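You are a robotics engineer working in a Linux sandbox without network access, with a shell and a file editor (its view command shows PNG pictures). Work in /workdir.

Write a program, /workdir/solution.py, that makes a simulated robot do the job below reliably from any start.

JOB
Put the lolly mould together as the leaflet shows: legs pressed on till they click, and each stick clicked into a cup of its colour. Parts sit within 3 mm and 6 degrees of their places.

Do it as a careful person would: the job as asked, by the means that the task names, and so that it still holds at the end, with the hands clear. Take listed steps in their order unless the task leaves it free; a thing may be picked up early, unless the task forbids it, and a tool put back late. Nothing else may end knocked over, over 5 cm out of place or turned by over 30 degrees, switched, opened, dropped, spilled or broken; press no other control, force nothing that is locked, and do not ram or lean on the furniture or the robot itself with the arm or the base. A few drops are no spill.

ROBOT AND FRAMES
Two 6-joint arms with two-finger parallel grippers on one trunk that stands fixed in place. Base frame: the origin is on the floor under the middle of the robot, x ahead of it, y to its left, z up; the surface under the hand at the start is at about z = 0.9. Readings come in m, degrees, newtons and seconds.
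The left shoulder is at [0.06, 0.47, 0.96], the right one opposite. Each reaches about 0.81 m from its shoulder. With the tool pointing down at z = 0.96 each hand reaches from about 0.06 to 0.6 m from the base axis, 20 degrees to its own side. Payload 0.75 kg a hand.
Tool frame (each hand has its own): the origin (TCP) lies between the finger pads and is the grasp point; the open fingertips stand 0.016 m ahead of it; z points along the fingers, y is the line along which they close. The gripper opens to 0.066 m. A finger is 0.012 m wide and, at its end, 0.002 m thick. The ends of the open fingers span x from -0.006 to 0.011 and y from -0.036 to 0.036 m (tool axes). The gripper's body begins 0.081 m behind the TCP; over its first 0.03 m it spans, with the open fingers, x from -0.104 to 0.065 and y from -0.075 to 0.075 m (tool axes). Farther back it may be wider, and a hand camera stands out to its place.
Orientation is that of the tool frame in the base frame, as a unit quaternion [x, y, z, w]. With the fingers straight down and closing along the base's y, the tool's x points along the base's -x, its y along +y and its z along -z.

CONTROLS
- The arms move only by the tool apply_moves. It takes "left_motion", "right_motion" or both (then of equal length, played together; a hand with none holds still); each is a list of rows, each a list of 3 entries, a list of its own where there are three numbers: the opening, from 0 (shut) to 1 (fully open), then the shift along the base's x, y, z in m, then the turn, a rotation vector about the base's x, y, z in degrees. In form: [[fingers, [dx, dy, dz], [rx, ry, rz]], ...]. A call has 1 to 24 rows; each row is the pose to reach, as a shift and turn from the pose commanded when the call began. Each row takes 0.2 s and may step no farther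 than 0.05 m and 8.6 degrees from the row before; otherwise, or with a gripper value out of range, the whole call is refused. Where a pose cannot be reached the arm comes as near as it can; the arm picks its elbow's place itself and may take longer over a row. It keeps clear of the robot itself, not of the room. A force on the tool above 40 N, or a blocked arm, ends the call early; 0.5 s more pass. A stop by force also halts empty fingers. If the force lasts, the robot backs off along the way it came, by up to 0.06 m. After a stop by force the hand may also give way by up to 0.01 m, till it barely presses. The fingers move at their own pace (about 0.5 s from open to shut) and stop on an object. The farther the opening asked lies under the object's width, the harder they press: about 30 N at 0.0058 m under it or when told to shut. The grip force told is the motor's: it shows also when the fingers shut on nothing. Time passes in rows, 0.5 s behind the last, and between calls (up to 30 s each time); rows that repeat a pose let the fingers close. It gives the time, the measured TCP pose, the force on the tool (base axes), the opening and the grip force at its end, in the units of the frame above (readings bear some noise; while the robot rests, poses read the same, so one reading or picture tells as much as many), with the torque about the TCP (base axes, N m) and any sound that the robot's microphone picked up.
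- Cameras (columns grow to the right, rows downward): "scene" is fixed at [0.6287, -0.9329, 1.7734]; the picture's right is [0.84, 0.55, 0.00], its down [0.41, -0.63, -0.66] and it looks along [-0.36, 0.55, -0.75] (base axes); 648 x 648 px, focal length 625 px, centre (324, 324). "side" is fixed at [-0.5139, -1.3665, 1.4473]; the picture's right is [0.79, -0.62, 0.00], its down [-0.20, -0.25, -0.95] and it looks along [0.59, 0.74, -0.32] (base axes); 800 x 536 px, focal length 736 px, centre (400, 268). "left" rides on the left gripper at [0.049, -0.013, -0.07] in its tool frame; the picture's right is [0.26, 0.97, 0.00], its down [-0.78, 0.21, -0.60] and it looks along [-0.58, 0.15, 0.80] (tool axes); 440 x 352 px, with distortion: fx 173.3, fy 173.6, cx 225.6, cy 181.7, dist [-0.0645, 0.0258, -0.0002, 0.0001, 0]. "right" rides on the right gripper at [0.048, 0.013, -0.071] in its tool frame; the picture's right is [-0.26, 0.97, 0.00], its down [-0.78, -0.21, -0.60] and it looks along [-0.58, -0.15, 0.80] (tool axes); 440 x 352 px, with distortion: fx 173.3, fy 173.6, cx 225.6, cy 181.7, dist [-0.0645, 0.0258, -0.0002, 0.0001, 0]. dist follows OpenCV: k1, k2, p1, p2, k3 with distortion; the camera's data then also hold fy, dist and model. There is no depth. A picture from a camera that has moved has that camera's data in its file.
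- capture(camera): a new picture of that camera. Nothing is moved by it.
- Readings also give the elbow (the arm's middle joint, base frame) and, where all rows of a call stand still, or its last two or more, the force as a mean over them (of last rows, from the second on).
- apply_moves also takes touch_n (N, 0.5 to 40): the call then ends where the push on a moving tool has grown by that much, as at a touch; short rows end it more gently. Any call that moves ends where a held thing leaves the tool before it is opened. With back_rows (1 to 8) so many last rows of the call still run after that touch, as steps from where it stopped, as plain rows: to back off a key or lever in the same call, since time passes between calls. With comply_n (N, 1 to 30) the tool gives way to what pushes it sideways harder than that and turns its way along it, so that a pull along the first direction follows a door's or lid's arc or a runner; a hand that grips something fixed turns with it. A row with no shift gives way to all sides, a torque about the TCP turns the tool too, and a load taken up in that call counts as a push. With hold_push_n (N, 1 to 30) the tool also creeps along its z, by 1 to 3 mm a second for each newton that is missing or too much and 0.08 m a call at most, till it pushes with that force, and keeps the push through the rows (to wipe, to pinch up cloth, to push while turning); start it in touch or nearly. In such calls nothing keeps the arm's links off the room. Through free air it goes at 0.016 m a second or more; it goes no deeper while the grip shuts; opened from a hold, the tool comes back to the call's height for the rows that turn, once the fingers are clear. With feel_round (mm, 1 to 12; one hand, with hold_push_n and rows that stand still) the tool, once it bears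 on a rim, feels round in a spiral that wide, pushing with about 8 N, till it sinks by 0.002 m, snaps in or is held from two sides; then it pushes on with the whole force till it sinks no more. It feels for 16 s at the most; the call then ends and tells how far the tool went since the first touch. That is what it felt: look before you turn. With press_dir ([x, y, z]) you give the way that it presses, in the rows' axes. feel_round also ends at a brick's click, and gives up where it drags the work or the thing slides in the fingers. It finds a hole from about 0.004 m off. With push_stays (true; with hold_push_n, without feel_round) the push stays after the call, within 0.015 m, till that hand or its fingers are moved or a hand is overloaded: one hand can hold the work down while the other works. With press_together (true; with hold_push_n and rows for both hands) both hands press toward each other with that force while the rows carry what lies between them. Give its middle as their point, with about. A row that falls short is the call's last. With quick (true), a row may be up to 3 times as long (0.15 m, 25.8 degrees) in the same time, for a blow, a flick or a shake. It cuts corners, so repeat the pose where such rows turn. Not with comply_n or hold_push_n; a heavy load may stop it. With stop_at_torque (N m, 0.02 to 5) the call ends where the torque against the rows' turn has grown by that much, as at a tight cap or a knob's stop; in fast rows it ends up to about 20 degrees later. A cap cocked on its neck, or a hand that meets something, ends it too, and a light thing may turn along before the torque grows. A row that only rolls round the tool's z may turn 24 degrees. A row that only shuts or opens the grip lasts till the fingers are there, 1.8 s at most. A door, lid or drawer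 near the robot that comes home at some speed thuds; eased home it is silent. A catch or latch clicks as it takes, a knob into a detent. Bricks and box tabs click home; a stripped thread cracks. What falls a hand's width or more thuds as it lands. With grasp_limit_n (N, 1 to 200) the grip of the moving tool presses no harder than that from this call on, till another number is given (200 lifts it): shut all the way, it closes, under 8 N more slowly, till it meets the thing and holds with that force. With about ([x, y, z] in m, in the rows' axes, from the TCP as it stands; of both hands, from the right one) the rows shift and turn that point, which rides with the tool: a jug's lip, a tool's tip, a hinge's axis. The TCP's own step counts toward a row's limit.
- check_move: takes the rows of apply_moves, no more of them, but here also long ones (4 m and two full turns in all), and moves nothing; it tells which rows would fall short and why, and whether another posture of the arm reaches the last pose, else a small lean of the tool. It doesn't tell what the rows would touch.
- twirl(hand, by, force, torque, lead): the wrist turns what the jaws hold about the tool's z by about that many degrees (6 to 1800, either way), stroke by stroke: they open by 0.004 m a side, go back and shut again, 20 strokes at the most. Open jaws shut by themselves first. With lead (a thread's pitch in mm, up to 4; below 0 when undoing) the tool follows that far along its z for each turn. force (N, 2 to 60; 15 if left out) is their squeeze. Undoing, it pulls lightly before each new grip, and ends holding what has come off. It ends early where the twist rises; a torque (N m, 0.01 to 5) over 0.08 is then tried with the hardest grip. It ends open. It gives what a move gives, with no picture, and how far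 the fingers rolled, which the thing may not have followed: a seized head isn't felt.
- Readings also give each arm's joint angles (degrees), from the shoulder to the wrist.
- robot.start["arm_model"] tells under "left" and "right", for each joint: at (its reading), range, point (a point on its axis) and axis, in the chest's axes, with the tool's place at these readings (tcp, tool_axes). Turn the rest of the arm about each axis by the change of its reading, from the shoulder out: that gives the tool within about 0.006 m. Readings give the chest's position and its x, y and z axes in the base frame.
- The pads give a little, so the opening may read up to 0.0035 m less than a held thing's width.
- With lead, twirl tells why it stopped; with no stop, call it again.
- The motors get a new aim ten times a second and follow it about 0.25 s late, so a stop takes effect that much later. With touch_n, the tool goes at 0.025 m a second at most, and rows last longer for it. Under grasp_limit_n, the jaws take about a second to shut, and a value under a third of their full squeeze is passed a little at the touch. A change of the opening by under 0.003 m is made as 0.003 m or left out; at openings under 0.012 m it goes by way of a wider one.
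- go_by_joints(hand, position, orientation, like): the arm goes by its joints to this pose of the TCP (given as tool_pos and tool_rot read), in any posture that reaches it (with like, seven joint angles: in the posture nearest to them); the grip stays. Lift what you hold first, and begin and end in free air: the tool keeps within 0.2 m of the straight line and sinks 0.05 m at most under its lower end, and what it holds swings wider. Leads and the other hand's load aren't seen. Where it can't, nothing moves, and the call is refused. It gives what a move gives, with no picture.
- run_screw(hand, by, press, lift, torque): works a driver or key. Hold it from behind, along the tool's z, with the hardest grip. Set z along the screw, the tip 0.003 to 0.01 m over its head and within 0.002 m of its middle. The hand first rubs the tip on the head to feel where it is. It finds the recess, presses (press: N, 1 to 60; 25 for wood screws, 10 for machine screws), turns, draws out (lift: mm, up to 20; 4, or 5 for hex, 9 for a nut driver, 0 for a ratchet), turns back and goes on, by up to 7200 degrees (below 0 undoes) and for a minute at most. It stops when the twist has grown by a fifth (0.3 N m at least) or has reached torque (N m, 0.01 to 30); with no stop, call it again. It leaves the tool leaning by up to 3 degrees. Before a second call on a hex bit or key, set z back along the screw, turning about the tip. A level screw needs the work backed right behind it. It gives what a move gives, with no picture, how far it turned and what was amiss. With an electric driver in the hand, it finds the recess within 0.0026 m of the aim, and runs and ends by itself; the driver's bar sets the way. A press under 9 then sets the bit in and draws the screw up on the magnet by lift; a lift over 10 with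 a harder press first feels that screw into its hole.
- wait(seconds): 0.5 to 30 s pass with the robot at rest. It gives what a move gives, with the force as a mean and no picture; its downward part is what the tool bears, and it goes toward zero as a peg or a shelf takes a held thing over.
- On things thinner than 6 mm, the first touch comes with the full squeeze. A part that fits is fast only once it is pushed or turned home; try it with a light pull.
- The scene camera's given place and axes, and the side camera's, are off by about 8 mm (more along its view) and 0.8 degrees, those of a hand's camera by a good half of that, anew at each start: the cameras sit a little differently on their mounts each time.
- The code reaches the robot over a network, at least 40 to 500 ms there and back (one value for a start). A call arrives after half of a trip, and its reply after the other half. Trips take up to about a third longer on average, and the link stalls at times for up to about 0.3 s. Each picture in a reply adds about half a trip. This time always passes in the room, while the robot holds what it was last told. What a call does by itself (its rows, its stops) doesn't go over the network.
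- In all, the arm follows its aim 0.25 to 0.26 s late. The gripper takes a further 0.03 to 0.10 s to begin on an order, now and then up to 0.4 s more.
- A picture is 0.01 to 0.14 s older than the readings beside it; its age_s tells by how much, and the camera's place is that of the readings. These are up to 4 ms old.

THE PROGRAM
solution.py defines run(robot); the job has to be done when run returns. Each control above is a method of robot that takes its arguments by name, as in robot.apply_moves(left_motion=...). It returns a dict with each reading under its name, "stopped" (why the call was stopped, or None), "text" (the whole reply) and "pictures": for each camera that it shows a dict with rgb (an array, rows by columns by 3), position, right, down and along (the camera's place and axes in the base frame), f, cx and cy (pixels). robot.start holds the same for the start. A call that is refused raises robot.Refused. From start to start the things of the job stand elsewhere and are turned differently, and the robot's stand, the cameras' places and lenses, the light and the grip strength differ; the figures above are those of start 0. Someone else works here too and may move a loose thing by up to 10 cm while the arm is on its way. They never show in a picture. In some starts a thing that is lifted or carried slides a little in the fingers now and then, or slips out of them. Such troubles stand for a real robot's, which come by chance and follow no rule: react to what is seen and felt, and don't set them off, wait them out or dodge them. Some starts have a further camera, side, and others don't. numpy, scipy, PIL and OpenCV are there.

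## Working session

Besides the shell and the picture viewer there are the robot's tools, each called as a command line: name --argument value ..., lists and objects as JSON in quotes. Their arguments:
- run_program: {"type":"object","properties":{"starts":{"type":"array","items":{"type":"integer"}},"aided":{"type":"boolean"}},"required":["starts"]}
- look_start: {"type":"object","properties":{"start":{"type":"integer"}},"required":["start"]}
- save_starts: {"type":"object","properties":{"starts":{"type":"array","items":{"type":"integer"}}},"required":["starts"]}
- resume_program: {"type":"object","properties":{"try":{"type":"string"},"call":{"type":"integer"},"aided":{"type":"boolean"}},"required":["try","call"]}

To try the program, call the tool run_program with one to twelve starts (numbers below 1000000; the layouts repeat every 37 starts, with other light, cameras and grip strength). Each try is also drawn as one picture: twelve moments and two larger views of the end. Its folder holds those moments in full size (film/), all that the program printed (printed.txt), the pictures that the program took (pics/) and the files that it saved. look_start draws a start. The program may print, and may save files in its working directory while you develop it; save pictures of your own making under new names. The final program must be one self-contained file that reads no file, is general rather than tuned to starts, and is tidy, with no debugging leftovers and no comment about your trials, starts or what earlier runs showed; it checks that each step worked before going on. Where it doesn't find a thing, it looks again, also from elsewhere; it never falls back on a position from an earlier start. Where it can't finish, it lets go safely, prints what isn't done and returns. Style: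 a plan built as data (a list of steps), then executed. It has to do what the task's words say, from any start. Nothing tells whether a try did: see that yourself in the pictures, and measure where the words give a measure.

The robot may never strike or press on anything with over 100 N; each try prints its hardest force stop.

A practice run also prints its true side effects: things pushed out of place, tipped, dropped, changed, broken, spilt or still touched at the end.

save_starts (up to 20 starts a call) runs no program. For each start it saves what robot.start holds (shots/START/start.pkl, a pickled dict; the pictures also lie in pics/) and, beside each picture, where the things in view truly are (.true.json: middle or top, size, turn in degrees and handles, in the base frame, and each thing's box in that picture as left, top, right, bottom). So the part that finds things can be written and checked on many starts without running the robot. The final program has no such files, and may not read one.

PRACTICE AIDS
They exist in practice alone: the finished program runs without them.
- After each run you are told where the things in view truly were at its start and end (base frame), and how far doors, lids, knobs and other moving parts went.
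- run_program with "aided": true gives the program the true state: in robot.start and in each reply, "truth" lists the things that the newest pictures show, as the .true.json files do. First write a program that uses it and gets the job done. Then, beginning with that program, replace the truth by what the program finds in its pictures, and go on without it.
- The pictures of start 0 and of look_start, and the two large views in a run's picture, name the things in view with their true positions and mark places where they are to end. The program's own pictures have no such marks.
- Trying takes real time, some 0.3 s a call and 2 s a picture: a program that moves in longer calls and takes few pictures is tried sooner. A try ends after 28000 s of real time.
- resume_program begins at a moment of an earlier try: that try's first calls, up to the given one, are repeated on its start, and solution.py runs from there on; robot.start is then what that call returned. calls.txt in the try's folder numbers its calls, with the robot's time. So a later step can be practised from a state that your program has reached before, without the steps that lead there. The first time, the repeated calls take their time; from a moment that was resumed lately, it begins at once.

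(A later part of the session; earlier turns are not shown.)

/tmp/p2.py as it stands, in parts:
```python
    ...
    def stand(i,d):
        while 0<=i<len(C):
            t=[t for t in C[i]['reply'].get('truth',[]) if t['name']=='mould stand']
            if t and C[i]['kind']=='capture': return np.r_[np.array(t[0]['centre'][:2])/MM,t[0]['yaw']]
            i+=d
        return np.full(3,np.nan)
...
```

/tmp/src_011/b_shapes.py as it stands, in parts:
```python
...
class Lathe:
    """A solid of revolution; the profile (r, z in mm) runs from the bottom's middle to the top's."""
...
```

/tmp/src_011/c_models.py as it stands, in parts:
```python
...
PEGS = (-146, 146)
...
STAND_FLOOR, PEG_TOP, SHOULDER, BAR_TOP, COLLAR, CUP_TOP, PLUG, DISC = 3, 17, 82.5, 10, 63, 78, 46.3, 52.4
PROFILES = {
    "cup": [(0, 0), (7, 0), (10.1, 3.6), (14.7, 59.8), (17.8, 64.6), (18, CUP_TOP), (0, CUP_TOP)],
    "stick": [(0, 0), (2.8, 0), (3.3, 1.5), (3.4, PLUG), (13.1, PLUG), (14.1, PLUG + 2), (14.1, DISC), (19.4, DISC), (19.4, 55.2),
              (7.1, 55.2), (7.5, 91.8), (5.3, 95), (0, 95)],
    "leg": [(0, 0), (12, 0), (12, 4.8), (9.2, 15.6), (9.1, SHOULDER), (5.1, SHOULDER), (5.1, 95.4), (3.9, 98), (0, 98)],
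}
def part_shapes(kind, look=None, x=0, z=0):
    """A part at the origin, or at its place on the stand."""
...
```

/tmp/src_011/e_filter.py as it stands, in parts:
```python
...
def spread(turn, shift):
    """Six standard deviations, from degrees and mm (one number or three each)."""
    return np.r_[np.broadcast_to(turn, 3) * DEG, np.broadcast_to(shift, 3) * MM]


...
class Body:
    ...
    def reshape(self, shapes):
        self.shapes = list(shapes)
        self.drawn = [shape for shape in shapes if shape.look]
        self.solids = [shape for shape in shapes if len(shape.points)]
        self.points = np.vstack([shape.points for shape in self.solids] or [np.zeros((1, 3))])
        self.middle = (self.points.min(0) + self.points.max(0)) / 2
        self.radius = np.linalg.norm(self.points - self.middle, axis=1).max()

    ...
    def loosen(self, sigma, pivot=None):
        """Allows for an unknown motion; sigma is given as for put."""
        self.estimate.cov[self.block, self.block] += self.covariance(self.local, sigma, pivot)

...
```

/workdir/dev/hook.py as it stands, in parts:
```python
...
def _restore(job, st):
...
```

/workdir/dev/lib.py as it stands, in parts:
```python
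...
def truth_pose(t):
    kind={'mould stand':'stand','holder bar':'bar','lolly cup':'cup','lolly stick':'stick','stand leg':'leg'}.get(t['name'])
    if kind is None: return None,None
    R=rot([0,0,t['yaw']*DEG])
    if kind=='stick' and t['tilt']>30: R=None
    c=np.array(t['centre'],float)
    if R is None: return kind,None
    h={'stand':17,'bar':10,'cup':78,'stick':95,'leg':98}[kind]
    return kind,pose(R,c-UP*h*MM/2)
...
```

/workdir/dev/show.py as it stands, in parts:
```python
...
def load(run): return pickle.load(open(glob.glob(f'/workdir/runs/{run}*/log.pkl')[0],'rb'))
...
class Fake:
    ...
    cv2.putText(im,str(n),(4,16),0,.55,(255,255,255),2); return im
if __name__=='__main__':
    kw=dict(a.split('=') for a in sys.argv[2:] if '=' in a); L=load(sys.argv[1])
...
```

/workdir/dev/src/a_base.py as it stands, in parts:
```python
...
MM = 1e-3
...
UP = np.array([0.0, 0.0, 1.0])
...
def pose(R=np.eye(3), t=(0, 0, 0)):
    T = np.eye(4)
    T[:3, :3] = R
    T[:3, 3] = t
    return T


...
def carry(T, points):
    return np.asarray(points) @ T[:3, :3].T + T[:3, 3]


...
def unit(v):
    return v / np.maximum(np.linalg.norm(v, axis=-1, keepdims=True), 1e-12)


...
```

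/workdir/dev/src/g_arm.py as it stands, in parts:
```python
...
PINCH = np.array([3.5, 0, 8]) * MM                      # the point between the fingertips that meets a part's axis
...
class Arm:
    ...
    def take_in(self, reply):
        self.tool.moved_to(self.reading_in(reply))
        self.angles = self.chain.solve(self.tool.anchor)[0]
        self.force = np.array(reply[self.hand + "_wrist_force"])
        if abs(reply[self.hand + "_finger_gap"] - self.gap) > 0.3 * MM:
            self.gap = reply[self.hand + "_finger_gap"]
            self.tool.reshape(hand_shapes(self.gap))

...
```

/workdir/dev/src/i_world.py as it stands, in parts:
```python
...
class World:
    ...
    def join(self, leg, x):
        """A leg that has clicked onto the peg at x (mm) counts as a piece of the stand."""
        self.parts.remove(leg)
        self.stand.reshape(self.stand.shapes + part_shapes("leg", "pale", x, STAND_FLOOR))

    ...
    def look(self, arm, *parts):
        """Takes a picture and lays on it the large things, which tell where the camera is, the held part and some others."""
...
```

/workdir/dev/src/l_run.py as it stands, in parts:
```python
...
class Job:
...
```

```bash
cd /workdir/dev; cat > t_stick2.py <<'E'
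"replays the filter from each stick's 'seat' mark to its first push"
from show import *
from show import _restore
import lib, copy
RUNS='009_start51 009_start60 009_start66 009_start73 010_start50 010_start59 010_start70'.split()
def collect(runs,out):
    cases=[]
    for run in runs:
        L=load(run); job=Job(Fake(L[0]['reply'])); W=job.world
        for i,e in enumerate(L):
            if e['kind']=='state' and e['tag']=='seat':
                st=dict(e['state'],steps=[]); _restore(job,st); p=W.right.held
                if not p or p.kind!='stick': continue
                seq=[]
                for f in L[i+1:]:
                    if f['kind']=='state':
                        if f['tag'] in('pushed','fetch'): break
                    else: seq.append(f)
                if f['tag']=='pushed': cases.append(dict(run=run,start=L[0]['reply'],state=st,seq=seq,after=f['state']))
    pickle.dump(cases,open(out,'wb')); print(len(cases))
class Replay(Fake):
    def capture(s,camera): return s.next
def replay(c,setup=None,look=None):
    R=Replay(c['start']); job=Job(R); W=job.world; _restore(job,c['state']); p=W.right.held
    for x in PEGS: W.stand.reshape(W.stand.shapes+part_shapes('leg','pale',x,STAND_FLOOR))
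    for q in W.parts:
        if q.kind=='leg': q.known=False
    W.seated={q for q in W.seated if q.kind!='leg'}
    if setup: setup(W)
    p.loosen(spread([0.3, 2, 0.3], [1.5, 0.2, 1.5]), PINCH); res=None; cup=None
    for e in c['seq']:
        if e['kind']=='capture':
            if e['kw']['camera']!='right': continue
            cup=min((q for q in W.seated if q.kind=='cup'),key=lambda q:np.linalg.norm((q.pose-p.pose)[:2,3])); R.next=e['reply']
            view=look(W,cup) if look else W.look(W.right,cup)
            if 'truth' in e['reply']:
                T=e['reply']['truth']; mid=carry(p.pose,[0,0,.0475]); cm=carry(cup.pose,[0,0,.039])
                ts=min((t for t in T if t['name']=='lolly stick'),key=lambda t:np.linalg.norm(t['centre']-mid)); tc=min((t for t in T if t['name']=='lolly cup'),key=lambda t:np.linalg.norm(t['centre']-cm))
                err=((mid-cm)-(np.array(ts['centre'])-tc['centre']))/MM; h=unit(W.right.tool.pose[:3,2]*[1,1,0])
                res=(err@h,err@np.cross(UP,h),err[2])
        else:
            for a in W.arms: a.take_in(e['reply'])
    return res,W,view,cup
def evaluate(name,setup=None,look=None,show=False):
    cases=pickle.load(open('/tmp/sticks.pkl','rb')); E=np.array([replay(c,setup,look)[0] for c in cases])
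    print('%-28s mean %s sd %s max|fwd| %.1f'%(name,E.mean(0).round(2),E.std(0).round(2),np.abs(E[:,0]).max()),flush=True)
    if show: print(' '.join('%.1f'%e for e in E[:,0]))
    return E
def shaped(kind,f):
    def setup(W):
        for q in W.parts:
            if q.kind==kind: q.reshape([Lathe([f(r,z) for r,z in PROFILES[kind]],look=q.colour)])
    return setup
if __name__=='__main__':
    if not os.path.exists('/tmp/sticks.pkl'): collect(RUNS,'/tmp/sticks.pkl')
    evaluate('base',show=True)
    evaluate('disc 19.0',shaped('stick',lambda r,z:(19.0 if r==19.4 else r,z)),show=True)
    evaluate('cup 18.5',shaped('cup',lambda r,z:(r+.5 if r>17 else r,z)),show=True)
    evaluate('no cup',look=lambda W,cup:W.look(W.right),show=True)
    evaluate('all seated',look=lambda W,cup:W.look(W.right,*[q for q in W.seated if q.kind!='bar']),show=True)
E
time python3 t_stick2.py
```

```text
39
base                         mean [ 1.62 -0.15 -1.72] sd [1.09 0.6  0.69] max|fwd| 3.9
0.5 2.7 -0.3 -0.1 2.0 3.9 3.7 1.3 2.2 1.5 2.4 1.4 1.8 1.7 -0.5 1.4 1.3 1.5 2.7 -0.2 1.9 2.0 1.7 2.0 1.5 2.2 3.8 0.1 1.4 3.2 1.6 1.0 1.8 1.3 1.3 -0.6 2.1 1.3 2.8
disc 19.0                    mean [ 0.52  0.04 -0.9 ] sd [1.11 0.69 0.8 ] max|fwd| 3.0
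-0.7 -0.1 -1.8 -1.1 0.2 2.0 1.5 0.9 0.4 0.1 1.5 0.5 1.2 1.0 0.4 0.9 -0.6 1.5 0.5 -2.2 1.1 1.4 0.3 1.5 0.2 1.5 3.0 -0.6 0.3 2.7 1.2 0.5 0.7 1.1 0.3 -2.0 0.0 0.1 0.5
cup 18.5                     mean [ 1.26 -0.11 -1.27] sd [0.82 0.47 0.64] max|fwd| 3.2
0.4 2.4 -0.0 -0.8 1.4 2.3 2.9 1.0 1.3 1.2 1.5 0.8 1.4 1.3 0.9 0.8 0.7 1.8 2.1 1.0 1.0 1.5 1.1 0.9 1.0 1.8 2.7 1.3 1.0 3.2 1.2 0.4 2.0 0.8 -0.1 0.2 2.1 0.9 1.7
no cup                       mean [ 0.34  0.6  -1.3 ] sd [1.02 1.11 0.59] max|fwd| 3.7
-0.2 1.7 -0.6 -1.7 0.4 1.6 2.0 -0.3 -1.0 0.5 0.8 0.1 1.2 0.7 -0.8 0.6 0.3 -0.1 1.7 -0.1 -1.7 0.9 0.3 -0.1 0.7 1.1 -0.2 0.8 0.3 3.7 0.7 -1.0 0.3 -0.3 -0.3 -0.7 0.7 0.3 1.0
all seated                   mean [ 1.71 -0.23 -1.5 ] sd [0.88 0.61 0.51] max|fwd| 3.9
1.0 2.0 0.0 0.1 1.8 2.5 3.9 1.1 1.5 2.1 2.0 1.5 1.6 1.4 0.7 1.0 0.4 2.0 2.9 3.5 1.6 1.1 2.0 0.3 1.8 1.8 3.3 1.9 1.2 1.9 1.7 1.8 2.6 3.2 1.8 1.0 2.2 0.9 1.4
real	4m20.140s
user	5m14.155s
sys	0m6.504s
```

```bash
cd /workdir/dev; ls; wc -l src/*.py; cat src/l_run.py
```

```text
ba.py
ba2.py
ba3.py
ba_collect.py
brief.py
build.py
chaos.py
cmp.py
e1.py
exp1.py
exp2.py
explib.py
geo.py
grid.py
hook.py
lib.py
mock.py
mont.py
show.py
src
sub.py
t_bar.py
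t_bar2.py
t_barplan.py
t_barplan2.py
t_ctl.py
t_ctl2.py
t_ctl3.py
t_ctl4.py
t_ctl5.py
t_ctl6.py
t_cup.py
t_d68.py
t_d69.py
t_edge.py
t_face.py
t_find.py
t_fing.py
t_fing2.py
t_fing3.py
t_fing4.py
t_held.py
t_hue.py
t_leaf.py
t_leg.py
t_loose.py
t_mould.py
t_order.py
t_plan.py
t_play.py
t_push.py
t_seats.py
t_sig.py
t_stick.py
t_stick2.py
t_survey.py
t_top.py
t_top2.py
t_world.py
   107 src/a_base.py
   156 src/b_shapes.py
    88 src/c_models.py
   120 src/d_view.py
   242 src/e_filter.py
    59 src/f_chain.py
   168 src/g_arm.py
   119 src/h_room.py
   387 src/i_world.py
   208 src/j_routes.py
   140 src/k_work.py
   242 src/l_run.py
  2036 total


# ---------------------------------------------------------------- the job

class Seating:
    """How a kind of part is fitted. Lengths are in mm, heights count from the seat."""

    def __init__(self, on, z, halts, end, inside, clicks, vague=None):
        self.on, self.z = on, z     # what bears it, and the seat's height on that
        self.halts = halts          # the heights at which it is lined up, with tolerances
        self.end = end              # how far it is then lowered
        self.inside = inside        # how low it gets only when it is in
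        self.clicks = clicks        # whether it has to be pressed till it clicks
        self.vague = vague          # how well the hand's own camera should tell the seat's place


SEATINGS = {
    "leg": Seating("stand", STAND_FLOOR, [(36, 8), (19, 1.1)], end=7, inside=10.5, clicks=True, vague=0.4),
    "bar": Seating("stand", STAND_FLOOR + SHOULDER, [(48, 8), (21, 1.1)], end=0, inside=5, clicks=False),
    "cup": Seating("bar", BAR_TOP - COLLAR, [(75, 3.5), (25, 2.5)], end=2, inside=9, clicks=False, vague=1.0),
    "stick": Seating("cup", CUP_TOP - DISC, [(64, 6), (13, 1.2)], end=0, inside=3.2, clicks=True, vague=0.45),
}
PUSHES = (23, 27, 32)       # N
# Where to aim (mm beside the seat, in the part's axes) when a part does not go in.
AIMS = [(0, 0), (0, 0), (-1.8, 0), (1.8, 0), (0, 1.8), (0, -1.8), (-3.5, 0), (3.5, 0)]
ATTEMPTS = 8


class Step:
    """One part to fit: its kind, its place along the stand (mm, toward the robot's right) and its colour."""

    def __init__(self, kind, x=0, colour=None):
        self.kind, self.x, self.colour, self.seating = kind, x, colour, SEATINGS[kind]

    def __str__(self):
        return " ".join(filter(None, [self.colour, self.kind, f"at {self.x} mm"]))


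# The leaflet's steps. Its colours run from left to right; the work goes the other way.
PLAN = ([Step("leg", x) for x in PEGS[::-1]] + [Step("bar")]
        + [Step(kind, x, colour) for kind in ("cup", "stick") for x, colour in zip(CUP_HOLES[::-1], COLOURS[::-1] * 2)])


class Job:
    def __init__(self, robot):
        self.world = World(robot)
        self.hands = Hands(self.world)
        self.done = {}      # the fitted part for each (kind, x)

    def ready(self, step):
        """Whether what bears the step's part is in place."""
        needs = {"leg": [], "bar": [("leg", x) for x in PEGS], "cup": [("bar", 0)], "stick": [("cup", step.x)]}
        return all(need in self.done for need in needs[step.kind])

    def support(self, step):
        """What bears a step's part, and the seat's pose on it."""
        seating = step.seating
        if seating.on == "cup":
            return self.done["cup", step.x], at(z=seating.z * MM)
        return getattr(self.world, seating.on), at(step.x * MM, 0, seating.z * MM)

    def planner(self, step, part):
        support, local = self.support(step)
        return Planner(self.world, part, support, support.pose @ local, step.seating)

    def holder(self):
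        return next((arm for arm in self.world.arms[::-1] if arm.held), None)

    def choose(self, step):
        """A planner and a route for the part that is in a hand, or else for a loose one that suits the step."""
        world, arm = self.world, self.holder()
        loose = [part for part in world.parts if part not in world.seated and (part.kind, part.colour) == (step.kind, step.colour)]
        if not any(part.known for part in loose):
            world.find(loose[0], world.kit.pose[:3, 3])
        for part in [arm.held] if arm else sorted((part for part in loose if part.known), key=lambda part: part.pose[1, 3]):
            planner = self.planner(step, part)
            route = planner.from_hand(arm) if arm else planner.from_rest()
            if route.cost < np.inf:
                return planner, route
        if not arm:
            world.lost.update({part: part.pose[:3, 3] for part in loose if part.known})
            for part in loose:
                part.known = False
        raise Failed(f"no {step.kind} could be taken")

    def fetch(self, step):
        """Gets a part for the step into the right hand."""
        planner, route = self.choose(step)
        for _ in range(4):
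            if not self.holder():
                self.hands.take(route.arm, planner.part, route.grip, route.spin)
            if route.then == "hand over":
                self.hands.hand_over(planner)
            if route.then != "set down":
                return
            self.hands.set_down(route.arm, route.spot)
            planner = self.planner(step, planner.part)
            route = planner.from_rest()
            if route.cost == np.inf:
                break
        raise Failed(f"the {planner.part} could not be brought to the right hand")

    def observe(self, support):
        """Looks at the held part and at what is to bear it. The bar hides that from its own hand, so the other one looks."""
        world, part = self.world, self.world.right.held
        view = self.hands.check_hold(world.right, support)
        if part is world.bar:
            view = world.look(world.left, part)
        trusted, self.hands.doubted = part is self.hands.doubted, part
        if not trusted and not view.fits[part] and view.fits[part].count > 24:
            raise Failed(f"the {part} is not seen in the fingers")
        fits = [result for body, result in view.fits.items() if body is world.stand or body in world.seated]
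        if max(result.score for result in fits) < 0.5 and sum(result.count for result in fits) > 40:
            world.lose(world.stand)
            raise Failed("the stand is not where it was")

    def push_home(self, step, target):
        """Lowers the lined-up part, and presses it if it has to click. Tells whether it is home."""
        world, arm, seating = self.world, self.world.right, step.seating
        part, clicks = arm.held, arm.clicks
        with suppress(Failed):
            arm.glide(carrying(arm, target(), seating.end), pace=5 * MM, free=False)
        part.loosen(spread([0.3, 3, 0.3], [1, 0.2, 1]), PINCH)
        if part is world.bar:
            world.stand.loosen(spread([0, 0, 0.3], [1, 1, 0]))
            self.observe(world.stand)
        above = part.off(target())[1]
        inside = above < seating.inside * MM
        if step.kind == "leg" and not inside:       # it stands on top of the peg, which tells its height
            motion = adjoint(inverse(part.pose)) @ (part.jacobian() - world.stand.jacobian())
            world.estimate.measure(motion[5], (PEG_TOP - STAND_FLOOR - 0.5) * MM - above, 0.8 * MM)
        if inside and seating.clicks:
            for newtons in PUSHES:
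                if arm.clicks == clicks:
                    with suppress(Failed):
                        arm.press(newtons)
            arm.press(0)
        world.stand.loosen(spread([0, 0, 0.8], [2.5, 2.5, 0]) / (1 if seating.on == "stand" else 2))
        return arm.clicks > clicks if seating.clicks else inside

    def insert(self, step, support, local):
        """Lines the held part up and pushes it home, feeling round its place if it does not go in."""
        arm = self.world.right
        for number, aim in enumerate(AIMS):
            def target():
                return support.pose @ local @ at(*np.multiply(aim, MM))
            for index, (height, tolerance) in enumerate(step.seating.halts):
                if index:
                    arm.glide(carrying(arm, target(), height), pace=9 * MM)
                if index or not number:
                    self.hands.line_up(arm, target, height, tolerance, lambda: self.observe(support))
            if self.push_home(step, target):
                return
        arm.hold = Grip(step.kind, arm.hold.tool, arm.hold.width, seats=step.kind == "bar")
        raise Failed(f"the {arm.held} does not go in")

    def seat(self, step):
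        world, hands, arm = self.world, self.hands, self.world.right
        part, grip = arm.held, arm.hold
        support, local = self.support(step)
        rise, (_, i) = step.seating.halts[0][0], self.planner(step, part).fitting(grip)
        if i is None:
            raise Failed(f"the {part} cannot be fitted with this grip")
        local = local @ grip.spins[i]
        hands.aim = support.pose @ local @ grip.tool
        world.make_way(arm, hands.aim)
        world.travel(arm, carrying(arm, support.pose @ local, rise + 3))
        if part is world.bar:
            world.face(world.left, carry(world.stand.pose, [-0.05, 0, 0.08]), 0.27, slant=36 * DEG)
        try:
            self.insert(step, support, local)
        except Failed:
            arm.glide(raised(arm.tool.pose, max(0, rise * MM - part.off(support.pose @ local)[1])))
            raise
        part.put(support, local, spread(1.5, 1.5))
        hands.let_go(arm, grip)
        world.make_way(arm, hands.aim)
        if not step.seating.clicks:
            self.verify(part, support, local)
        part.put(support, local, spread(0.1, 0.3) if part is world.bar else spread(0.5, [0.5, 0.5, 0.3]))
        self.done[step.kind, step.x] = part
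        if step.kind == "leg":
            world.join(part, step.x)
        else:
            world.seated.add(part)

    def verify(self, part, support, local):
        """Sees that a part which does not click has stayed in its place, if need be from farther off too."""
        world, arm = self.world, self.world.right
        for distance in (None, 0.18, 0.26):
            if distance:
                world.inspect(arm, carry(part.pose, part.middle), distance)
            if world.look(arm, part).fits[part]:
                beside, above, tilt = part.off(support.pose @ local)
                if beside < 4.5 * MM and abs(above) < 3.5 * MM and tilt < 5 * DEG:
                    return
        world.lose(part)
        raise Failed(f"the {part} does not sit in its place")

    def perform(self, step):
        self.world.setbacks = []
        for _ in range(ATTEMPTS):
            try:
                self.world.survey()
                self.fetch(step)
                self.seat(step)
                return
            except Failed as trouble:
                print(f"{step}: {trouble}")
            self.world.setbacks.append(self.hands.aim)
            with suppress(Failed):
                self.hands.sort_out()
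        for _ in range(3):
            with suppress(Failed):
                self.put_away(step)

    def put_away(self, step):
        """Sets down what is still in a hand."""
        arm = self.holder()
        if arm:
            planner = self.planner(step, arm.held)
            route = planner.set_down(arm, {arm.hold: 0}, planner.spots(True) + planner.spots(False))
            if route.cost < np.inf:
                return self.hands.set_down(arm, route.spot)
            part = arm.held
            drop = carry(part.pose, part.points)[:, 2].min() - self.world.ground(part.pose[:3, 3])
            with suppress(Failed):
                arm.glide(self.hands.above_ground(arm, raised(arm.tool.pose, -drop)), pace=5 * MM, free=False)
            self.world.lose(part)
            self.hands.let_go(arm, arm.hold)


def run(robot):
    job = Job(robot)
    for step in PLAN:
        if job.ready(step):
            job.perform(step)
    for arm in job.world.arms:
        with suppress(Failed):
            job.world.park(arm)
    undone = [str(step) for step in PLAN if (step.kind, step.x) not in job.done]
    print("Not done: " + ", ".join(undone) if undone else "The mould is put together.")
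```

```bash
cd /workdir/dev; cat src/k_work.py
```

```text
# ---------------------------------------------------------------- handling parts

class Hands:
    """Taking, passing on and putting down."""

    def __init__(self, world):
        self.world = world
        self.doubted = None     # a part that has had its look from close by, and is trusted if the next one fails too
        self.aim = np.eye(4)    # the tool pose at which a part was last to be taken or left

    def above_ground(self, arm, T):
        """The tool pose T, raised as far as it takes to keep the fingertips off the ground."""
        lowest = carry(T, hand_with(max(arm.gap, arm.opening)).points)[:, 2].min()
        return raised(T, max(0, self.world.ground(T[:3, 3]) + 2 * MM - lowest))

    def sight(self, arm, part):
        """Makes sure of a part that the hand is about to take. One that was just found anew may stay unseen."""
        view = self.world.look(arm, part)
        trusted = part is self.doubted and (not part.colour or self.world.colouring(view, arm, part)[1] > 0.75)
        if not view.fits[part] and view.fits[part].count > 24 and not trusted:
            self.doubted = part
            if part is not self.world.other(arm).held:
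                self.world.lose(part)
            raise Failed(f"the {part} is not where it was")

    def close_on(self, arm, part, grip, spin):
        """Brings the open fingers round a part and shuts them."""
        def goal():
            return self.above_ground(arm, part.pose @ spin @ grip.tool)
        arm.opening = grip.span
        self.world.travel(arm, backed(goal(), APPROACH))
        for _ in range(3):
            self.sight(arm, part)
            if arm.miss(backed(goal(), APPROACH)) < 9 * MM:
                break
            self.world.travel(arm, backed(goal(), APPROACH))
        self.doubted = None
        if arm.miss(backed(goal(), APPROACH)) > 3 * MM:
            arm.glide(backed(goal(), 0.7 * APPROACH), goal())
        else:
            arm.glide(goal())
        arm.settle(goal(), 3 * MM)
        arm.grip(0)
        if not max(grip.width - 6 * MM, 1.5 * MM) < arm.gap < grip.width + 3 * MM:
            self.let_go(arm, grip)
            part.loosen(spread(2, 2))
            raise Failed(f"the fingers missed the {part}")

    def attach(self, arm, part, grip, spin):
        """Notes that the hand has the part, centred between the fingers and flat against them."""
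        local = inverse(arm.tool.pose) @ part.pose @ spin
        pinch = carry(grip.tool, PINCH)
        pivot = carry(local, pinch) * [1, 0, 1]
        R = turn_onto(local[:3, :3] @ grip.tool[:3, 1], np.eye(3)[1]) @ local[:3, :3]
        part.put(arm.tool, pose(R, pivot - R @ pinch), spread([1.5, 3, 1.5], [2.5, 0.6, 2.5]), pivot)
        arm.held, arm.hold = part, grip

    def let_go(self, arm, grip):
        arm.held = None
        arm.grip(grip.span)
        arm.glide(backed(arm.tool.pose, APPROACH), pace=15 * MM)

    def take(self, arm, part, grip, spin):
        self.aim = part.pose @ spin @ grip.tool
        self.world.make_way(arm, self.aim)
        self.close_on(arm, part, grip, spin)
        self.attach(arm, part, grip, spin)
        arm.glide(raised(arm.tool.pose, LIFT), pace=9 * MM)

    def check_hold(self, arm, *parts):
        """Looks at the held part and some others; gives the picture. A part that has slid far needs a new plan."""
        view = self.world.look(arm, *parts)
        part, grip = arm.held, arm.hold
        actual = inverse(part.local)
        pinch, planned = carry(actual, PINCH), carry(grip.tool, PINCH)
        tilt = angle_between(actual[2, :3], grip.tool[2, :3])
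        if np.linalg.norm(pinch - planned) > 9 * MM or tilt > 10 * DEG:
            arm.hold = Grip(part.kind, actual, grip.width, seats=grip.seats)
            raise Failed(f"the {part} has slid in the fingers")
        return view

    def hand_over(self, planner):
        left, right = self.world.arms
        part, given = left.held, left.hold
        _, place, grip, spin = planner.handover(given)
        self.world.make_way(left, place @ given.tool)
        self.world.travel(left, place @ inverse(part.local))
        self.check_hold(left)
        self.close_on(right, part, grip, spin)
        self.attach(right, part, grip, spin)
        self.let_go(left, given)
        self.world.park(left)

    def line_up(self, arm, target, height, tolerance, look):
        """Holds the part at a height (mm) over its place, till it is seen to be within a tolerance (mm) of that."""
        part = arm.held
        look()
        for attempt in range(6):
            beside, above, tilt = part.off(target())
            if max(beside + 0.01 * tilt, (abs(above - height * MM) - 2 * MM) / 2) < tolerance * MM * (1 + attempt / 6):
                break
            arm.glide(carrying(arm, target(), height), pace=8 * MM)
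            if beside > 6 * MM:
                look()

    def set_down(self, arm, spot):
        part, self.aim = arm.held, spot @ arm.hold.tool
        self.world.make_way(arm, self.aim)
        self.world.travel(arm, carrying(arm, spot, 30))
        for attempt in range(3):
            if attempt:
                arm.glide(carrying(arm, spot, 30))
            self.line_up(arm, lambda: spot, 30, 3, lambda: self.check_hold(arm))
            goal = self.above_ground(arm, carrying(arm, spot, -1))
            arm.glide(raised(goal, 14 * MM), goal, pace=7 * MM)
            arm.settle(goal, 3 * MM)
            if arm.tool.pose[2, 3] - goal[2, 3] < 8 * MM:
                break
        part.put(None, at(*(part.pose - spot)[:2, 3]) @ spot, spread([1, 1, 5], [3, 3, 0.5]))
        self.let_go(arm, arm.hold)

    def sort_out(self):
        """After a trouble: notes what has slipped out, and gets each hand clear of what it was at."""
        for arm in self.world.arms:
            if arm.held:
                arm.held, part = None, arm.held
                arm.grip(0)
                if arm.gap > 1.5 * MM:
                    arm.held = part
                else:
                    self.world.lose(part)
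            if not arm.held and arm.opening == 0:
                self.let_go(arm, arm.hold)


def carrying(arm, place, height):
    """The tool's pose with the held part at a height (mm) over a place."""
    return raised(place, height * MM) @ inverse(arm.held.local)
```

```bash
cd /workdir/dev; cat src/i_world.py
```

```text
# ---------------------------------------------------------------- finding things

DOWN = pose(np.diag([-1.0, 1.0, -1.0]))

# The two rims (r, z in mm) on which a round part lies when it is on its side.
RIMS = {"cup": [((10.1, 3.6), (17.8, 64.6))], "leg": [((12, 4.8), (9.1, SHOULDER))],
        "stick": [((19.4, 55.2), (7.5, 91.8)), ((3.3, 1.5), (19.4, DISC))]}

# Where to look for parts, in the kit's frame (mm), and the part of the counter where they may be.
LOOKOUTS = [(60, 70), (-90, 70), (20, 190), (320, 20), (440, 160), (250, 130), (480, 20), (-60, -30), (120, -30), (570, 110)]
WORK_AREA = np.array([(-240, -110), (660, 245)])

# How far a thing may have moved unseen: as a rule, and now and then. Slides are in the tool's axes.
SLIDES = [spread([0.1, 0.3, 0.1], [0.3, 0.05, 0.3]), spread([1.5, 8, 1.5], [5, 0.5, 5]), spread([3, 20, 3], [8, 1, 8])]
NUDGES = [spread(0.1, [0.2, 0.2, 0.1]), spread([3, 3, 8], [7, 7, 2])]
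DRAGS = [spread([0, 0, 0.05], [0.2, 0.2, 0]), spread([0, 0, 1.5], [5, 5, 0])]


def leaning(heading, lean):
    """The tool's turn with its fingers leaning from straight down toward a heading."""
    return at(yaw=heading) @ pose(rot([0, -lean, 0])) @ DOWN


def tipped(kind, tilt):
    """A round part with its top tipped toward x and its middle over the origin, touching the ground."""
    R = rot([0, tilt, 0])
    lowest = min(z * np.cos(tilt) - r * np.sin(tilt) for r, z in PROFILES[kind]) * MM
    return pose(R, -(R @ [0, 0, 45 * MM]) * [1, 1, 0] - lowest * UP)


def lying(kind):
    return [tipped(kind, np.pi / 2 - np.arctan2(r1 - r0, z1 - z0)) for (r0, z0), (r1, z1) in RIMS[kind]]


def rest_poses(kind, propped=False):
    """The ways in which a part can rest at the origin: on a level surface, or propped against something."""
    if kind == "bar":
        return [at(yaw=yaw * DEG) for yaw in range(-180, 0, 5)]
    if propped and kind != "leg":
        return [at(yaw=yaw) @ tipped(kind, tilt) for tilt in np.arange(0, 181, 18) * DEG
                for yaw in np.linspace(0, 2 * np.pi, 1 + int(20 * np.sin(tilt)), endpoint=False)]
    return [np.eye(4)] * (kind != "stick") + [at(yaw=yaw * DEG) @ T for T in lying(kind) for yaw in range(0, 360, 15)]


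def in_work_area(spot, margin=0):
    return (spot > WORK_AREA[0] - margin).all() and (spot < WORK_AREA[1] + margin).all()


def far_from(spot, others):
    return all(np.hypot(*np.subtract(spot, other)) > 45 for other in others)


def grid(xs, ys, step):
    return np.array([(x, y, 0.0) for x in np.arange(xs[0], xs[1] + step / 2, step) for y in np.arange(ys[0], ys[1] + step / 2, step)])


class World:
    """The robot's picture of its work, and the looking that keeps it true."""

    def __init__(self, robot):
        self.estimate = Estimate()
        self.arms = self.left, self.right = [Arm(robot, self.estimate, hand) for hand in HANDS]
        self.left.pair = self.right.pair = self.arms
        self.kit = Body(self.estimate, "kit", kit_shapes())
        self.surroundings = Body(self.estimate, "surroundings", surrounding_shapes())
        self.stand = Body(self.estimate, "stand", stand_shapes())
        kinds = [("bar", None), ("leg", None), ("leg", None)] + [(k, c) for k in ("stick", "cup") for c in COLOURS * 2]
        self.parts = [Body(self.estimate, kind, part_shapes(kind, colour), colour) for kind, colour in kinds]
        self.bar = self.parts[0]
        self.seated = set()
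        self.lost = {}          # things that are to be looked for, each with the point where it last was
        self.hints = []         # colours that have shown without a part to explain them, each with its spot
        self.setbacks = []      # tool poses at which the present step has gone wrong

    def bodies(self):
        return [body for body in [self.left.tool, self.right.tool, self.kit, self.surroundings, self.stand] + self.parts if body.known]

    def room(self, *without):
        return Room([(body, body.pose) for body in self.bodies() if body not in without])

    def other(self, arm):
        return self.right if arm is self.left else self.left

    def lose(self, body):
        """Notes that a thing has to be looked for. Till the stand is found, its old place is kept clear of."""
        self.lost[body] = carry(body.pose, body.middle)
        body.known = body is self.stand

    def join(self, leg, x):
        """A leg that has clicked onto the peg at x (mm) counts as a piece of the stand."""
        self.parts.remove(leg)
        self.stand.reshape(self.stand.shapes + part_shapes("leg", "pale", x, STAND_FLOOR))

    def in_kit(self, point):
        """A point's place on the level, in the kit's frame (mm)."""
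        return carry(inverse(self.kit.pose), point)[:2] / MM

    def ground(self, point):
        """The height of what a thing would rest on at this point."""
        x, y = self.in_kit(point)
        if abs(x) < 210 and -31 < y < 153:
            return TABLE + (KIT_TOP if y > 31 else KIT_PLATE) * MM
        x, y, _ = np.abs(carry(inverse(self.stand.pose), point) / MM)
        return TABLE + (STAND_FLOOR * MM if self.stand.known and x < 165 and y < 42 else 0)

    # ------------------------------------------------------------ getting about

    def travel(self, arm, goal):
        """Goes to a pose by a free way."""
        if not self.try_travel(arm, goal):
            raise Failed(f"no free way for the {arm.hand} arm")

    def try_travel(self, arm, goal):
        path = free_path(arm, self.room(arm.tool, arm.held), goal) if arm.miss(goal) > 2 * MM else []
        if path:
            arm.follow(path)
            if arm.held:
                arm.held.loosen(spread([0.3, 2, 0.3], [1.5, 0.2, 1.5]), PINCH)
        return path is not None

    def park(self, arm):
        if arm.side * arm.tool.pose[1, 3] < 0.28 or arm.tool.pose[2, 3] < TABLE + 0.2:
            self.travel(arm, at(0.27, 0.33 * arm.side, TABLE + 0.24) @ leaning(-0.5 * arm.side, 0.15))

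    def make_way(self, arm, goal):
        """Takes the other hand away if it is near the pose where this one is to work, or on the wrong side of it."""
        other, along = self.other(arm), [(0, 0, 0), (0, 0, -0.15)]
        apart = carry(other.tool.pose, along)[:, None, :2] - carry(goal, along)[:, :2]
        if np.linalg.norm(apart, axis=2).min() < 0.28 or (other.side * apart[..., 1]).min() < 0.1:
            self.park(other)

    def face(self, arm, point, distance, slant=0):
        """Goes where the camera has the point ahead of the fingers, which lean by about slant. Tells whether it could."""
        radial = np.arctan2(*(point - arm.chain.shoulder)[1::-1])
        options = list(product(radial * np.array([0, 0.5, 1, 1.4]), np.arange(-10, 56, 13) * DEG, (1, 1.2, 1.45)))
        sight = unit(np.array([-0.15, 0.05 * arm.side, 1]))
        tools = np.array([at(*point) @ leaning(heading, lean) @ at(*(-arm.camera.local[:3, 3] - sight * distance * scale))
                          for heading, lean, scale in options])
        angles, margin = arm.chain.solve(tools)
        costs = strain(angles, margin) + [(heading - radial * bool(slant)) ** 2 + ((lean - slant) / (25 * DEG)) ** 2 + 8 * (scale - 1)
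                                          for heading, lean, scale in options]
        room = self.room(arm.tool, arm.held)
        if not arm.held:
            arm.opening = FULL_GAP
        for _ in range(4):
            _, i = cheapest(costs, lambda i: crowding(room.arm_gap(arm, tools[i], FULL_GAP, angles[i], arm.held), 55 * MM), 40)
            if i is None or self.try_travel(arm, tools[i]):
                return i is not None
            costs[i] = np.inf
        return False

    def inspect(self, arm, point, distance=0.24):
        """Goes to look at a point; gives the picture, or None if there is no place to look from."""
        self.make_way(arm, at(*point) @ DOWN)
        return self.look(arm) if self.face(arm, point, distance) else None

    # ------------------------------------------------------------ single pictures

    def fit(self, view, arm, body, limit=30):
        return fit(view, arm.camera, body, self.bodies(), limit)

    def track(self, view, arm, body):
        """Lays a body on a picture, allowing for ever larger motions till it suits well; keeps the best fit."""
        mover, slacks, pivot = body, NUDGES, carry(body.local, body.middle)
        if isinstance(body.parent, Tool):
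            slacks, pivot = SLIDES, PINCH
        elif body is self.stand or body in self.seated:
            mover, slacks, pivot = self.stand, DRAGS, None
        start = kept = self.estimate.saved()
        best = None
        for level, sigma in enumerate(slacks):
            self.estimate.restore(start)
            mover.loosen(sigma, pivot)
            result = self.fit(view, arm, body, 30 + 15 * level)
            if best is None or result and result.hits > 24 and result.merit > (best.merit if best else 0) + 6 + result.count / 12:
                best, kept = result, self.estimate.saved()
            if best.count < 24 or best and best.score > 0.85 and best.surprise < 3.5:
                break
        self.estimate.restore(kept)
        view.fits[body] = best
        return best

    def look(self, arm, *parts):
        """Takes a picture and lays on it the large things, which tell where the camera is, the held part and some others."""
        view = arm.capture()
        large = [body for body in (self.bar, self.stand, self.kit) if body.known and not isinstance(body.parent, Tool)]
        large.sort(key=lambda body: -Outline(view, arm.camera, body, self.bodies()).count)
        for body in large + [arm.held] + list(parts):
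            if body is self.kit or body is self.bar and body.parent is self.kit and body not in parts:
                view.fits[body] = self.fit(view, arm, body)
            elif body and body not in view.fits:
                self.track(view, arm, body)
        return view

    def colouring(self, view, arm, part):
        """The share of a part that is in sight, and the share of that which has the part's colour, if it has one."""
        points = part.middle + (part.points - part.middle) * [0.6, 0.6, 0.92]
        index = in_sight(view, arm.camera, part, points, [body for body in self.bodies() if body is not part])
        pixels = view.project(carry(inverse(arm.camera.pose) @ part.pose, points[index]))
        return len(index) / len(points), view.shows(part.colour, pixels) if len(index) and part.colour else 0.0

    def unexplained(self, view, arm, colour):
        """Where the picture shows a colour outside the known parts."""
        mask = np.uint8(view.masks[colour])
        for part in self.parts:
            seen = carry(inverse(arm.camera.pose) @ part.pose, part.points)
            if part.known and part.colour == colour and seen[:, 2].min() > 0.01:
                hull = cv2.convexHull(np.int32(view.project(seen)))
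                cv2.polylines(cv2.fillConvexPoly(mask, hull, 0), [hull], True, 0, 5)
        return mask

    def likeliest(self, view, arm, body, seeds, span):
        """The few poses that suit a picture best, of those that lie up to span from the seeds on the level."""
        ranked = []
        for seed in seeds:
            body.put(None, seed, spread(0, 0))
            outline = Outline(view, arm.camera, body, [self.left.tool, self.right.tool], spacing=4)
            if outline.count >= 12:
                some = slice(None, None, max(1, outline.count // 50))
                shifts = grid((-span, span), (-span, span), 2 * np.linalg.norm(seed[:3, 3] - arm.camera.pose[:3, 3]) / view.focal[0])
                pixels = view.project(carry(outline.to_camera, outline.points[some] + shifts[:, None]))
                scores = view.agreement(pixels, outline.normals[some], outline.looks[some], 1.2) * outline.count / (outline.count + 15)
                ranked.append((scores.max(), shifted(seed, shifts[scores.argmax()])))
        return [T for _, T in sorted(ranked, key=lambda pair: -pair[0])[:6 + len(seeds) // 40]]

    def search(self, view, arm, seeds, span, sigma, suits=lambda body, result: result.score > 0.72):
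        """Looks for one of some missing bodies, each given with its seeds. Notes the one that suits best, if any."""
        saved, best = self.estimate.saved(), (0, None)
        for body in seeds:
            before = body.parent, body.anchor, body.known
            for T in self.likeliest(view, arm, body, seeds[body], span):
                body.put(None, T, sigma, pivot=carry(T, body.middle))
                result = self.fit(view, arm, body, limit=8)
                if result and result.hits >= MIN_HITS[body.kind] and result.merit > best[0] and suits(body, result):
                    best = (result.merit, body, T, self.estimate.saved())
                self.estimate.restore(saved)
            self.estimate.restore(saved)
            body.parent, body.anchor, body.known = before
        if best[1]:
            _, body, T, saved = best
            body.parent, body.anchor, body.known = None, T, True
            self.estimate.restore(saved)
        return best[1]

    def search_near(self, view, arm, parts, points, span, propped, patch=None):
        """Looks for a loose part round some points, in each way that it can rest. A coloured one has to fill a patch of pixels."""
        def suits(part, result):
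            if not in_work_area(self.in_kit(carry(part.pose, part.middle))):
                return False
            if propped and (result.hits < 35 or props.gap(part, part.pose, False) > 10 * MM):
                return False
            visible, coloured = self.colouring(view, arm, part)
            if part.colour:
                return visible > 0.6 and coloured > 0.82 and self.unexplained(view, arm, part.colour)[patch].mean() < 0.13
            return visible > 0.6 and result.score > (0.72 if part is self.bar else 0.85)
        props = self.room(self.left.tool, self.right.tool, self.surroundings)
        places = [at(point[0], point[1], self.ground(point)) for point in points]
        seeds = {part: [place @ rest for place in places for rest in rest_poses(part.kind, propped)] for part in parts}
        sigma = spread(8, [15, 15, 12]) if propped else spread([2.5, 2.5, 8], [15, 15, 1.5])
        return self.search(view, arm, seeds, span, sigma, suits)

    def fill_kit(self, view, arm):
        """Notes which parts stand in the kit's own places."""
        places = [("leg", at(x * MM, y * MM, KIT_PLATE * MM)) for x, y in KIT_LEGS]
        places += [(kind, at(x * MM, y * MM, KIT_SOCKET * MM)) for kind, y in KIT_ROWS.items() for x in KIT_SLOTS]
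        for kind, place in places:
            T = self.kit.pose @ place
            if any(part.known and np.linalg.norm(part.pose[:3, 3] - T[:3, 3]) < 15 * MM for part in self.parts):
                continue
            pixels = view.project(carry(inverse(arm.camera.pose) @ T, np.outer(np.linspace(55, 75, 5) * MM, UP)))
            colour = None if kind == "leg" else max(COLOURS, key=lambda c: view.shows(c, pixels))
            part = next((p for p in self.parts if not p.known and (p.kind, p.colour) == (kind, colour)), None)
            if part:
                saved = self.estimate.saved()
                part.put(self.kit, place, spread(0.7, [0.5, 0.5, 0.3]))
                visible, coloured = self.colouring(view, arm, part) if colour else (0, 0)
                result = self.fit(view, arm, part)
                if not (visible > 0.45 and coloured > 0.7 and result.score > 0.4 if colour else result and result.hits >= MIN_HITS[kind]):
                    part.known = False
                    self.estimate.restore(saved)

    def patches(self, view, arm, colour):
        """The unexplained patches of a colour over the work area: their pixels, and the points that they show."""
        _, labels, stats, middles = cv2.connectedComponentsWithStats(self.unexplained(view, arm, colour))
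        eye = arm.camera.pose[:3, 3]
        for label in 1 + np.argsort(-stats[1:, cv2.CC_STAT_AREA])[:12]:
            ray = arm.camera.pose[:3, :3] @ view.rays(middles[label])
            depth = (TABLE + 30 * MM - eye[2]) / min(ray[2], -1e-3)
            if stats[label, cv2.CC_STAT_AREA] * (depth / view.focal[0] / MM) ** 2 > 250 and in_work_area(self.in_kit(eye + ray * depth), 20):
                yield labels == label, eye + ray * depth

    def in_full_view(self, view, arm, patch, point):
        """Whether a patch is near, and cut by neither the fingers nor the picture's border."""
        rim = np.argwhere(cv2.dilate(np.uint8(patch), np.ones((7, 7))) > patch)[::5, ::-1]
        depth = carry(inverse(arm.camera.pose), point)[2]
        clear = in_sight(view, arm.camera, arm.camera, view.rays(rim) * depth, [arm.tool])
        return np.linalg.norm(point - arm.camera.pose[:3, 3]) < 0.38 and len(clear) > 0.93 * len(rim)

    def scan(self, view, arm, propped=False):
        """Looks through a picture for the missing parts: in the kit, and wherever their colours show."""
        self.fill_kit(view, arm)
        for colour in COLOURS:
            for patch, point in self.patches(view, arm, colour):
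                missing = {part.kind: part for part in self.parts if not part.known and part.colour == colour}.values()
                ways = (False, True)[:1 + propped] if self.in_full_view(view, arm, patch, point) else ()
                if missing and not any(self.search_near(view, arm, missing, [point], 30 * MM, tilted, patch) for tilted in ways):
                    self.hints.append((colour, self.in_kit(point)))

    # ------------------------------------------------------------ looking round

    def find_large(self, arm, body, middle, height):
        """Finds the bar or the stand, which lie across the robot's front, somewhere round a point."""
        for dx, dy in ((0, 0), (0.08, 0), (-0.05, 0.08), (-0.05, -0.08), (0.12, 0.08), (0.12, -0.08)):
            point = np.array([middle[0] + dx, middle[1] + dy, TABLE])
            view = self.inspect(arm, point, 0.32)
            seeds = [at(x, y, height, yaw * DEG) for x, y, _ in grid((-0.1, 0.1), (-0.08, 0.08), 0.1) + point
                     for yaw in range(-126, -53, 4)]
            if view and self.search(view, arm, {body: seeds}, 0.055, spread([0.1, 0.1, 4], [20, 20, 0.3])):
                return view
        raise Failed(f"the {body} was not found")

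    def find_kit(self):
        """Finds the kit by the bar that lies in it, and notes what stands in it."""
        arm = self.left
        view = self.find_large(arm, self.bar, (0.37, 0.17), TABLE + KIT_BED * MM)
        self.kit.put(None, at(*self.bar.pose[:2, 3], TABLE, yaw_of(self.bar.pose)), spread([0.05, 0.05, 4], [20, 20, 0.2]))
        self.bar.put(self.kit, at(z=KIT_BED * MM), spread([0.1, 0.1, 0.2], [1, 0.7, 0.2]))
        self.surroundings.put(self.kit, np.eye(4), spread(0, 0))
        self.fit(view, arm, self.bar, limit=6)
        self.fit(view, arm, self.kit)
        self.scan(view, arm)

    def find_mould(self):
        """Finds the stand anew. What it bears counts as pieces of it meanwhile."""
        own = self.stand.shapes
        for part in self.seated:
            x, _, z = carry(inverse(self.stand.pose), part.pose[:3, 3]) / MM
            self.stand.reshape(self.stand.shapes + part_shapes(part.kind, part.colour, x, z))
            part.known = False
        try:
            self.find_large(self.right, self.stand, self.lost[self.stand], TABLE)
            del self.lost[self.stand]
        finally:
            self.stand.reshape(own)
            for part in self.seated:
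                part.known = True

    def survey(self):
        """Finds the kit, the stand and the parts, as far as they are not known or have been lost."""
        if not self.kit.known:
            self.find_kit()
        if not self.stand.known:
            self.scan(self.find_large(self.right, self.stand, carry(self.kit.pose, [0.41, 0.05, 0]), TABLE), self.right)
            self.hunt(self.parts, LOOKOUTS, False)
        if self.stand in self.lost:
            self.find_mould()
        for part in list(self.lost):
            self.find(part, self.lost.pop(part))

    def hunt(self, wanted, lookouts, propped):
        """Looks from place to place till the wanted parts are found; first where their colours have shown."""
        visited = []
        while not all(part.known for part in wanted):
            colours = {part.colour for part in wanted if not part.known}
            spots = [spot for colour, spot in self.hints if colour in colours and far_from(spot, [
                self.in_kit(carry(part.pose, part.middle)) for part in self.parts if part.known and part.colour == colour])]
            spots += [spot + (60 if spot[0] < 160 else -60, 0) for spot in spots]
            spot = next((spot for spot in spots + list(lookouts) if far_from(spot, visited)), None)
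            if spot is None:
                break
            visited.append(spot)
            arm, point = self.left if spot[0] < 220 else self.right, carry(self.kit.pose, np.r_[spot, 30] * MM)
            view = self.inspect(arm, point)
            if view:
                self.scan(view, arm, propped)
                for part, tilted in product(wanted, (False, True)):
                    if propped and not part.colour and not part.known:
                        self.search_near(view, arm, [part], point + grid((-0.08, 0.08), (-0.08, 0.08), 0.08), 42 * MM, tilted)
        self.hints = []

    def find(self, part, point):
        """Looks for a part that has been moved or has fallen: near a point, round about it, then all over."""
        spot = self.in_kit(point)
        around = [spot + shift for shift in ((0, 0), (-80, 0), (80, 0), (0, 80), (0, -70))]
        self.hunt([part], around + sorted(LOOKOUTS, key=lambda lookout: np.hypot(*(lookout - spot))), True)
```

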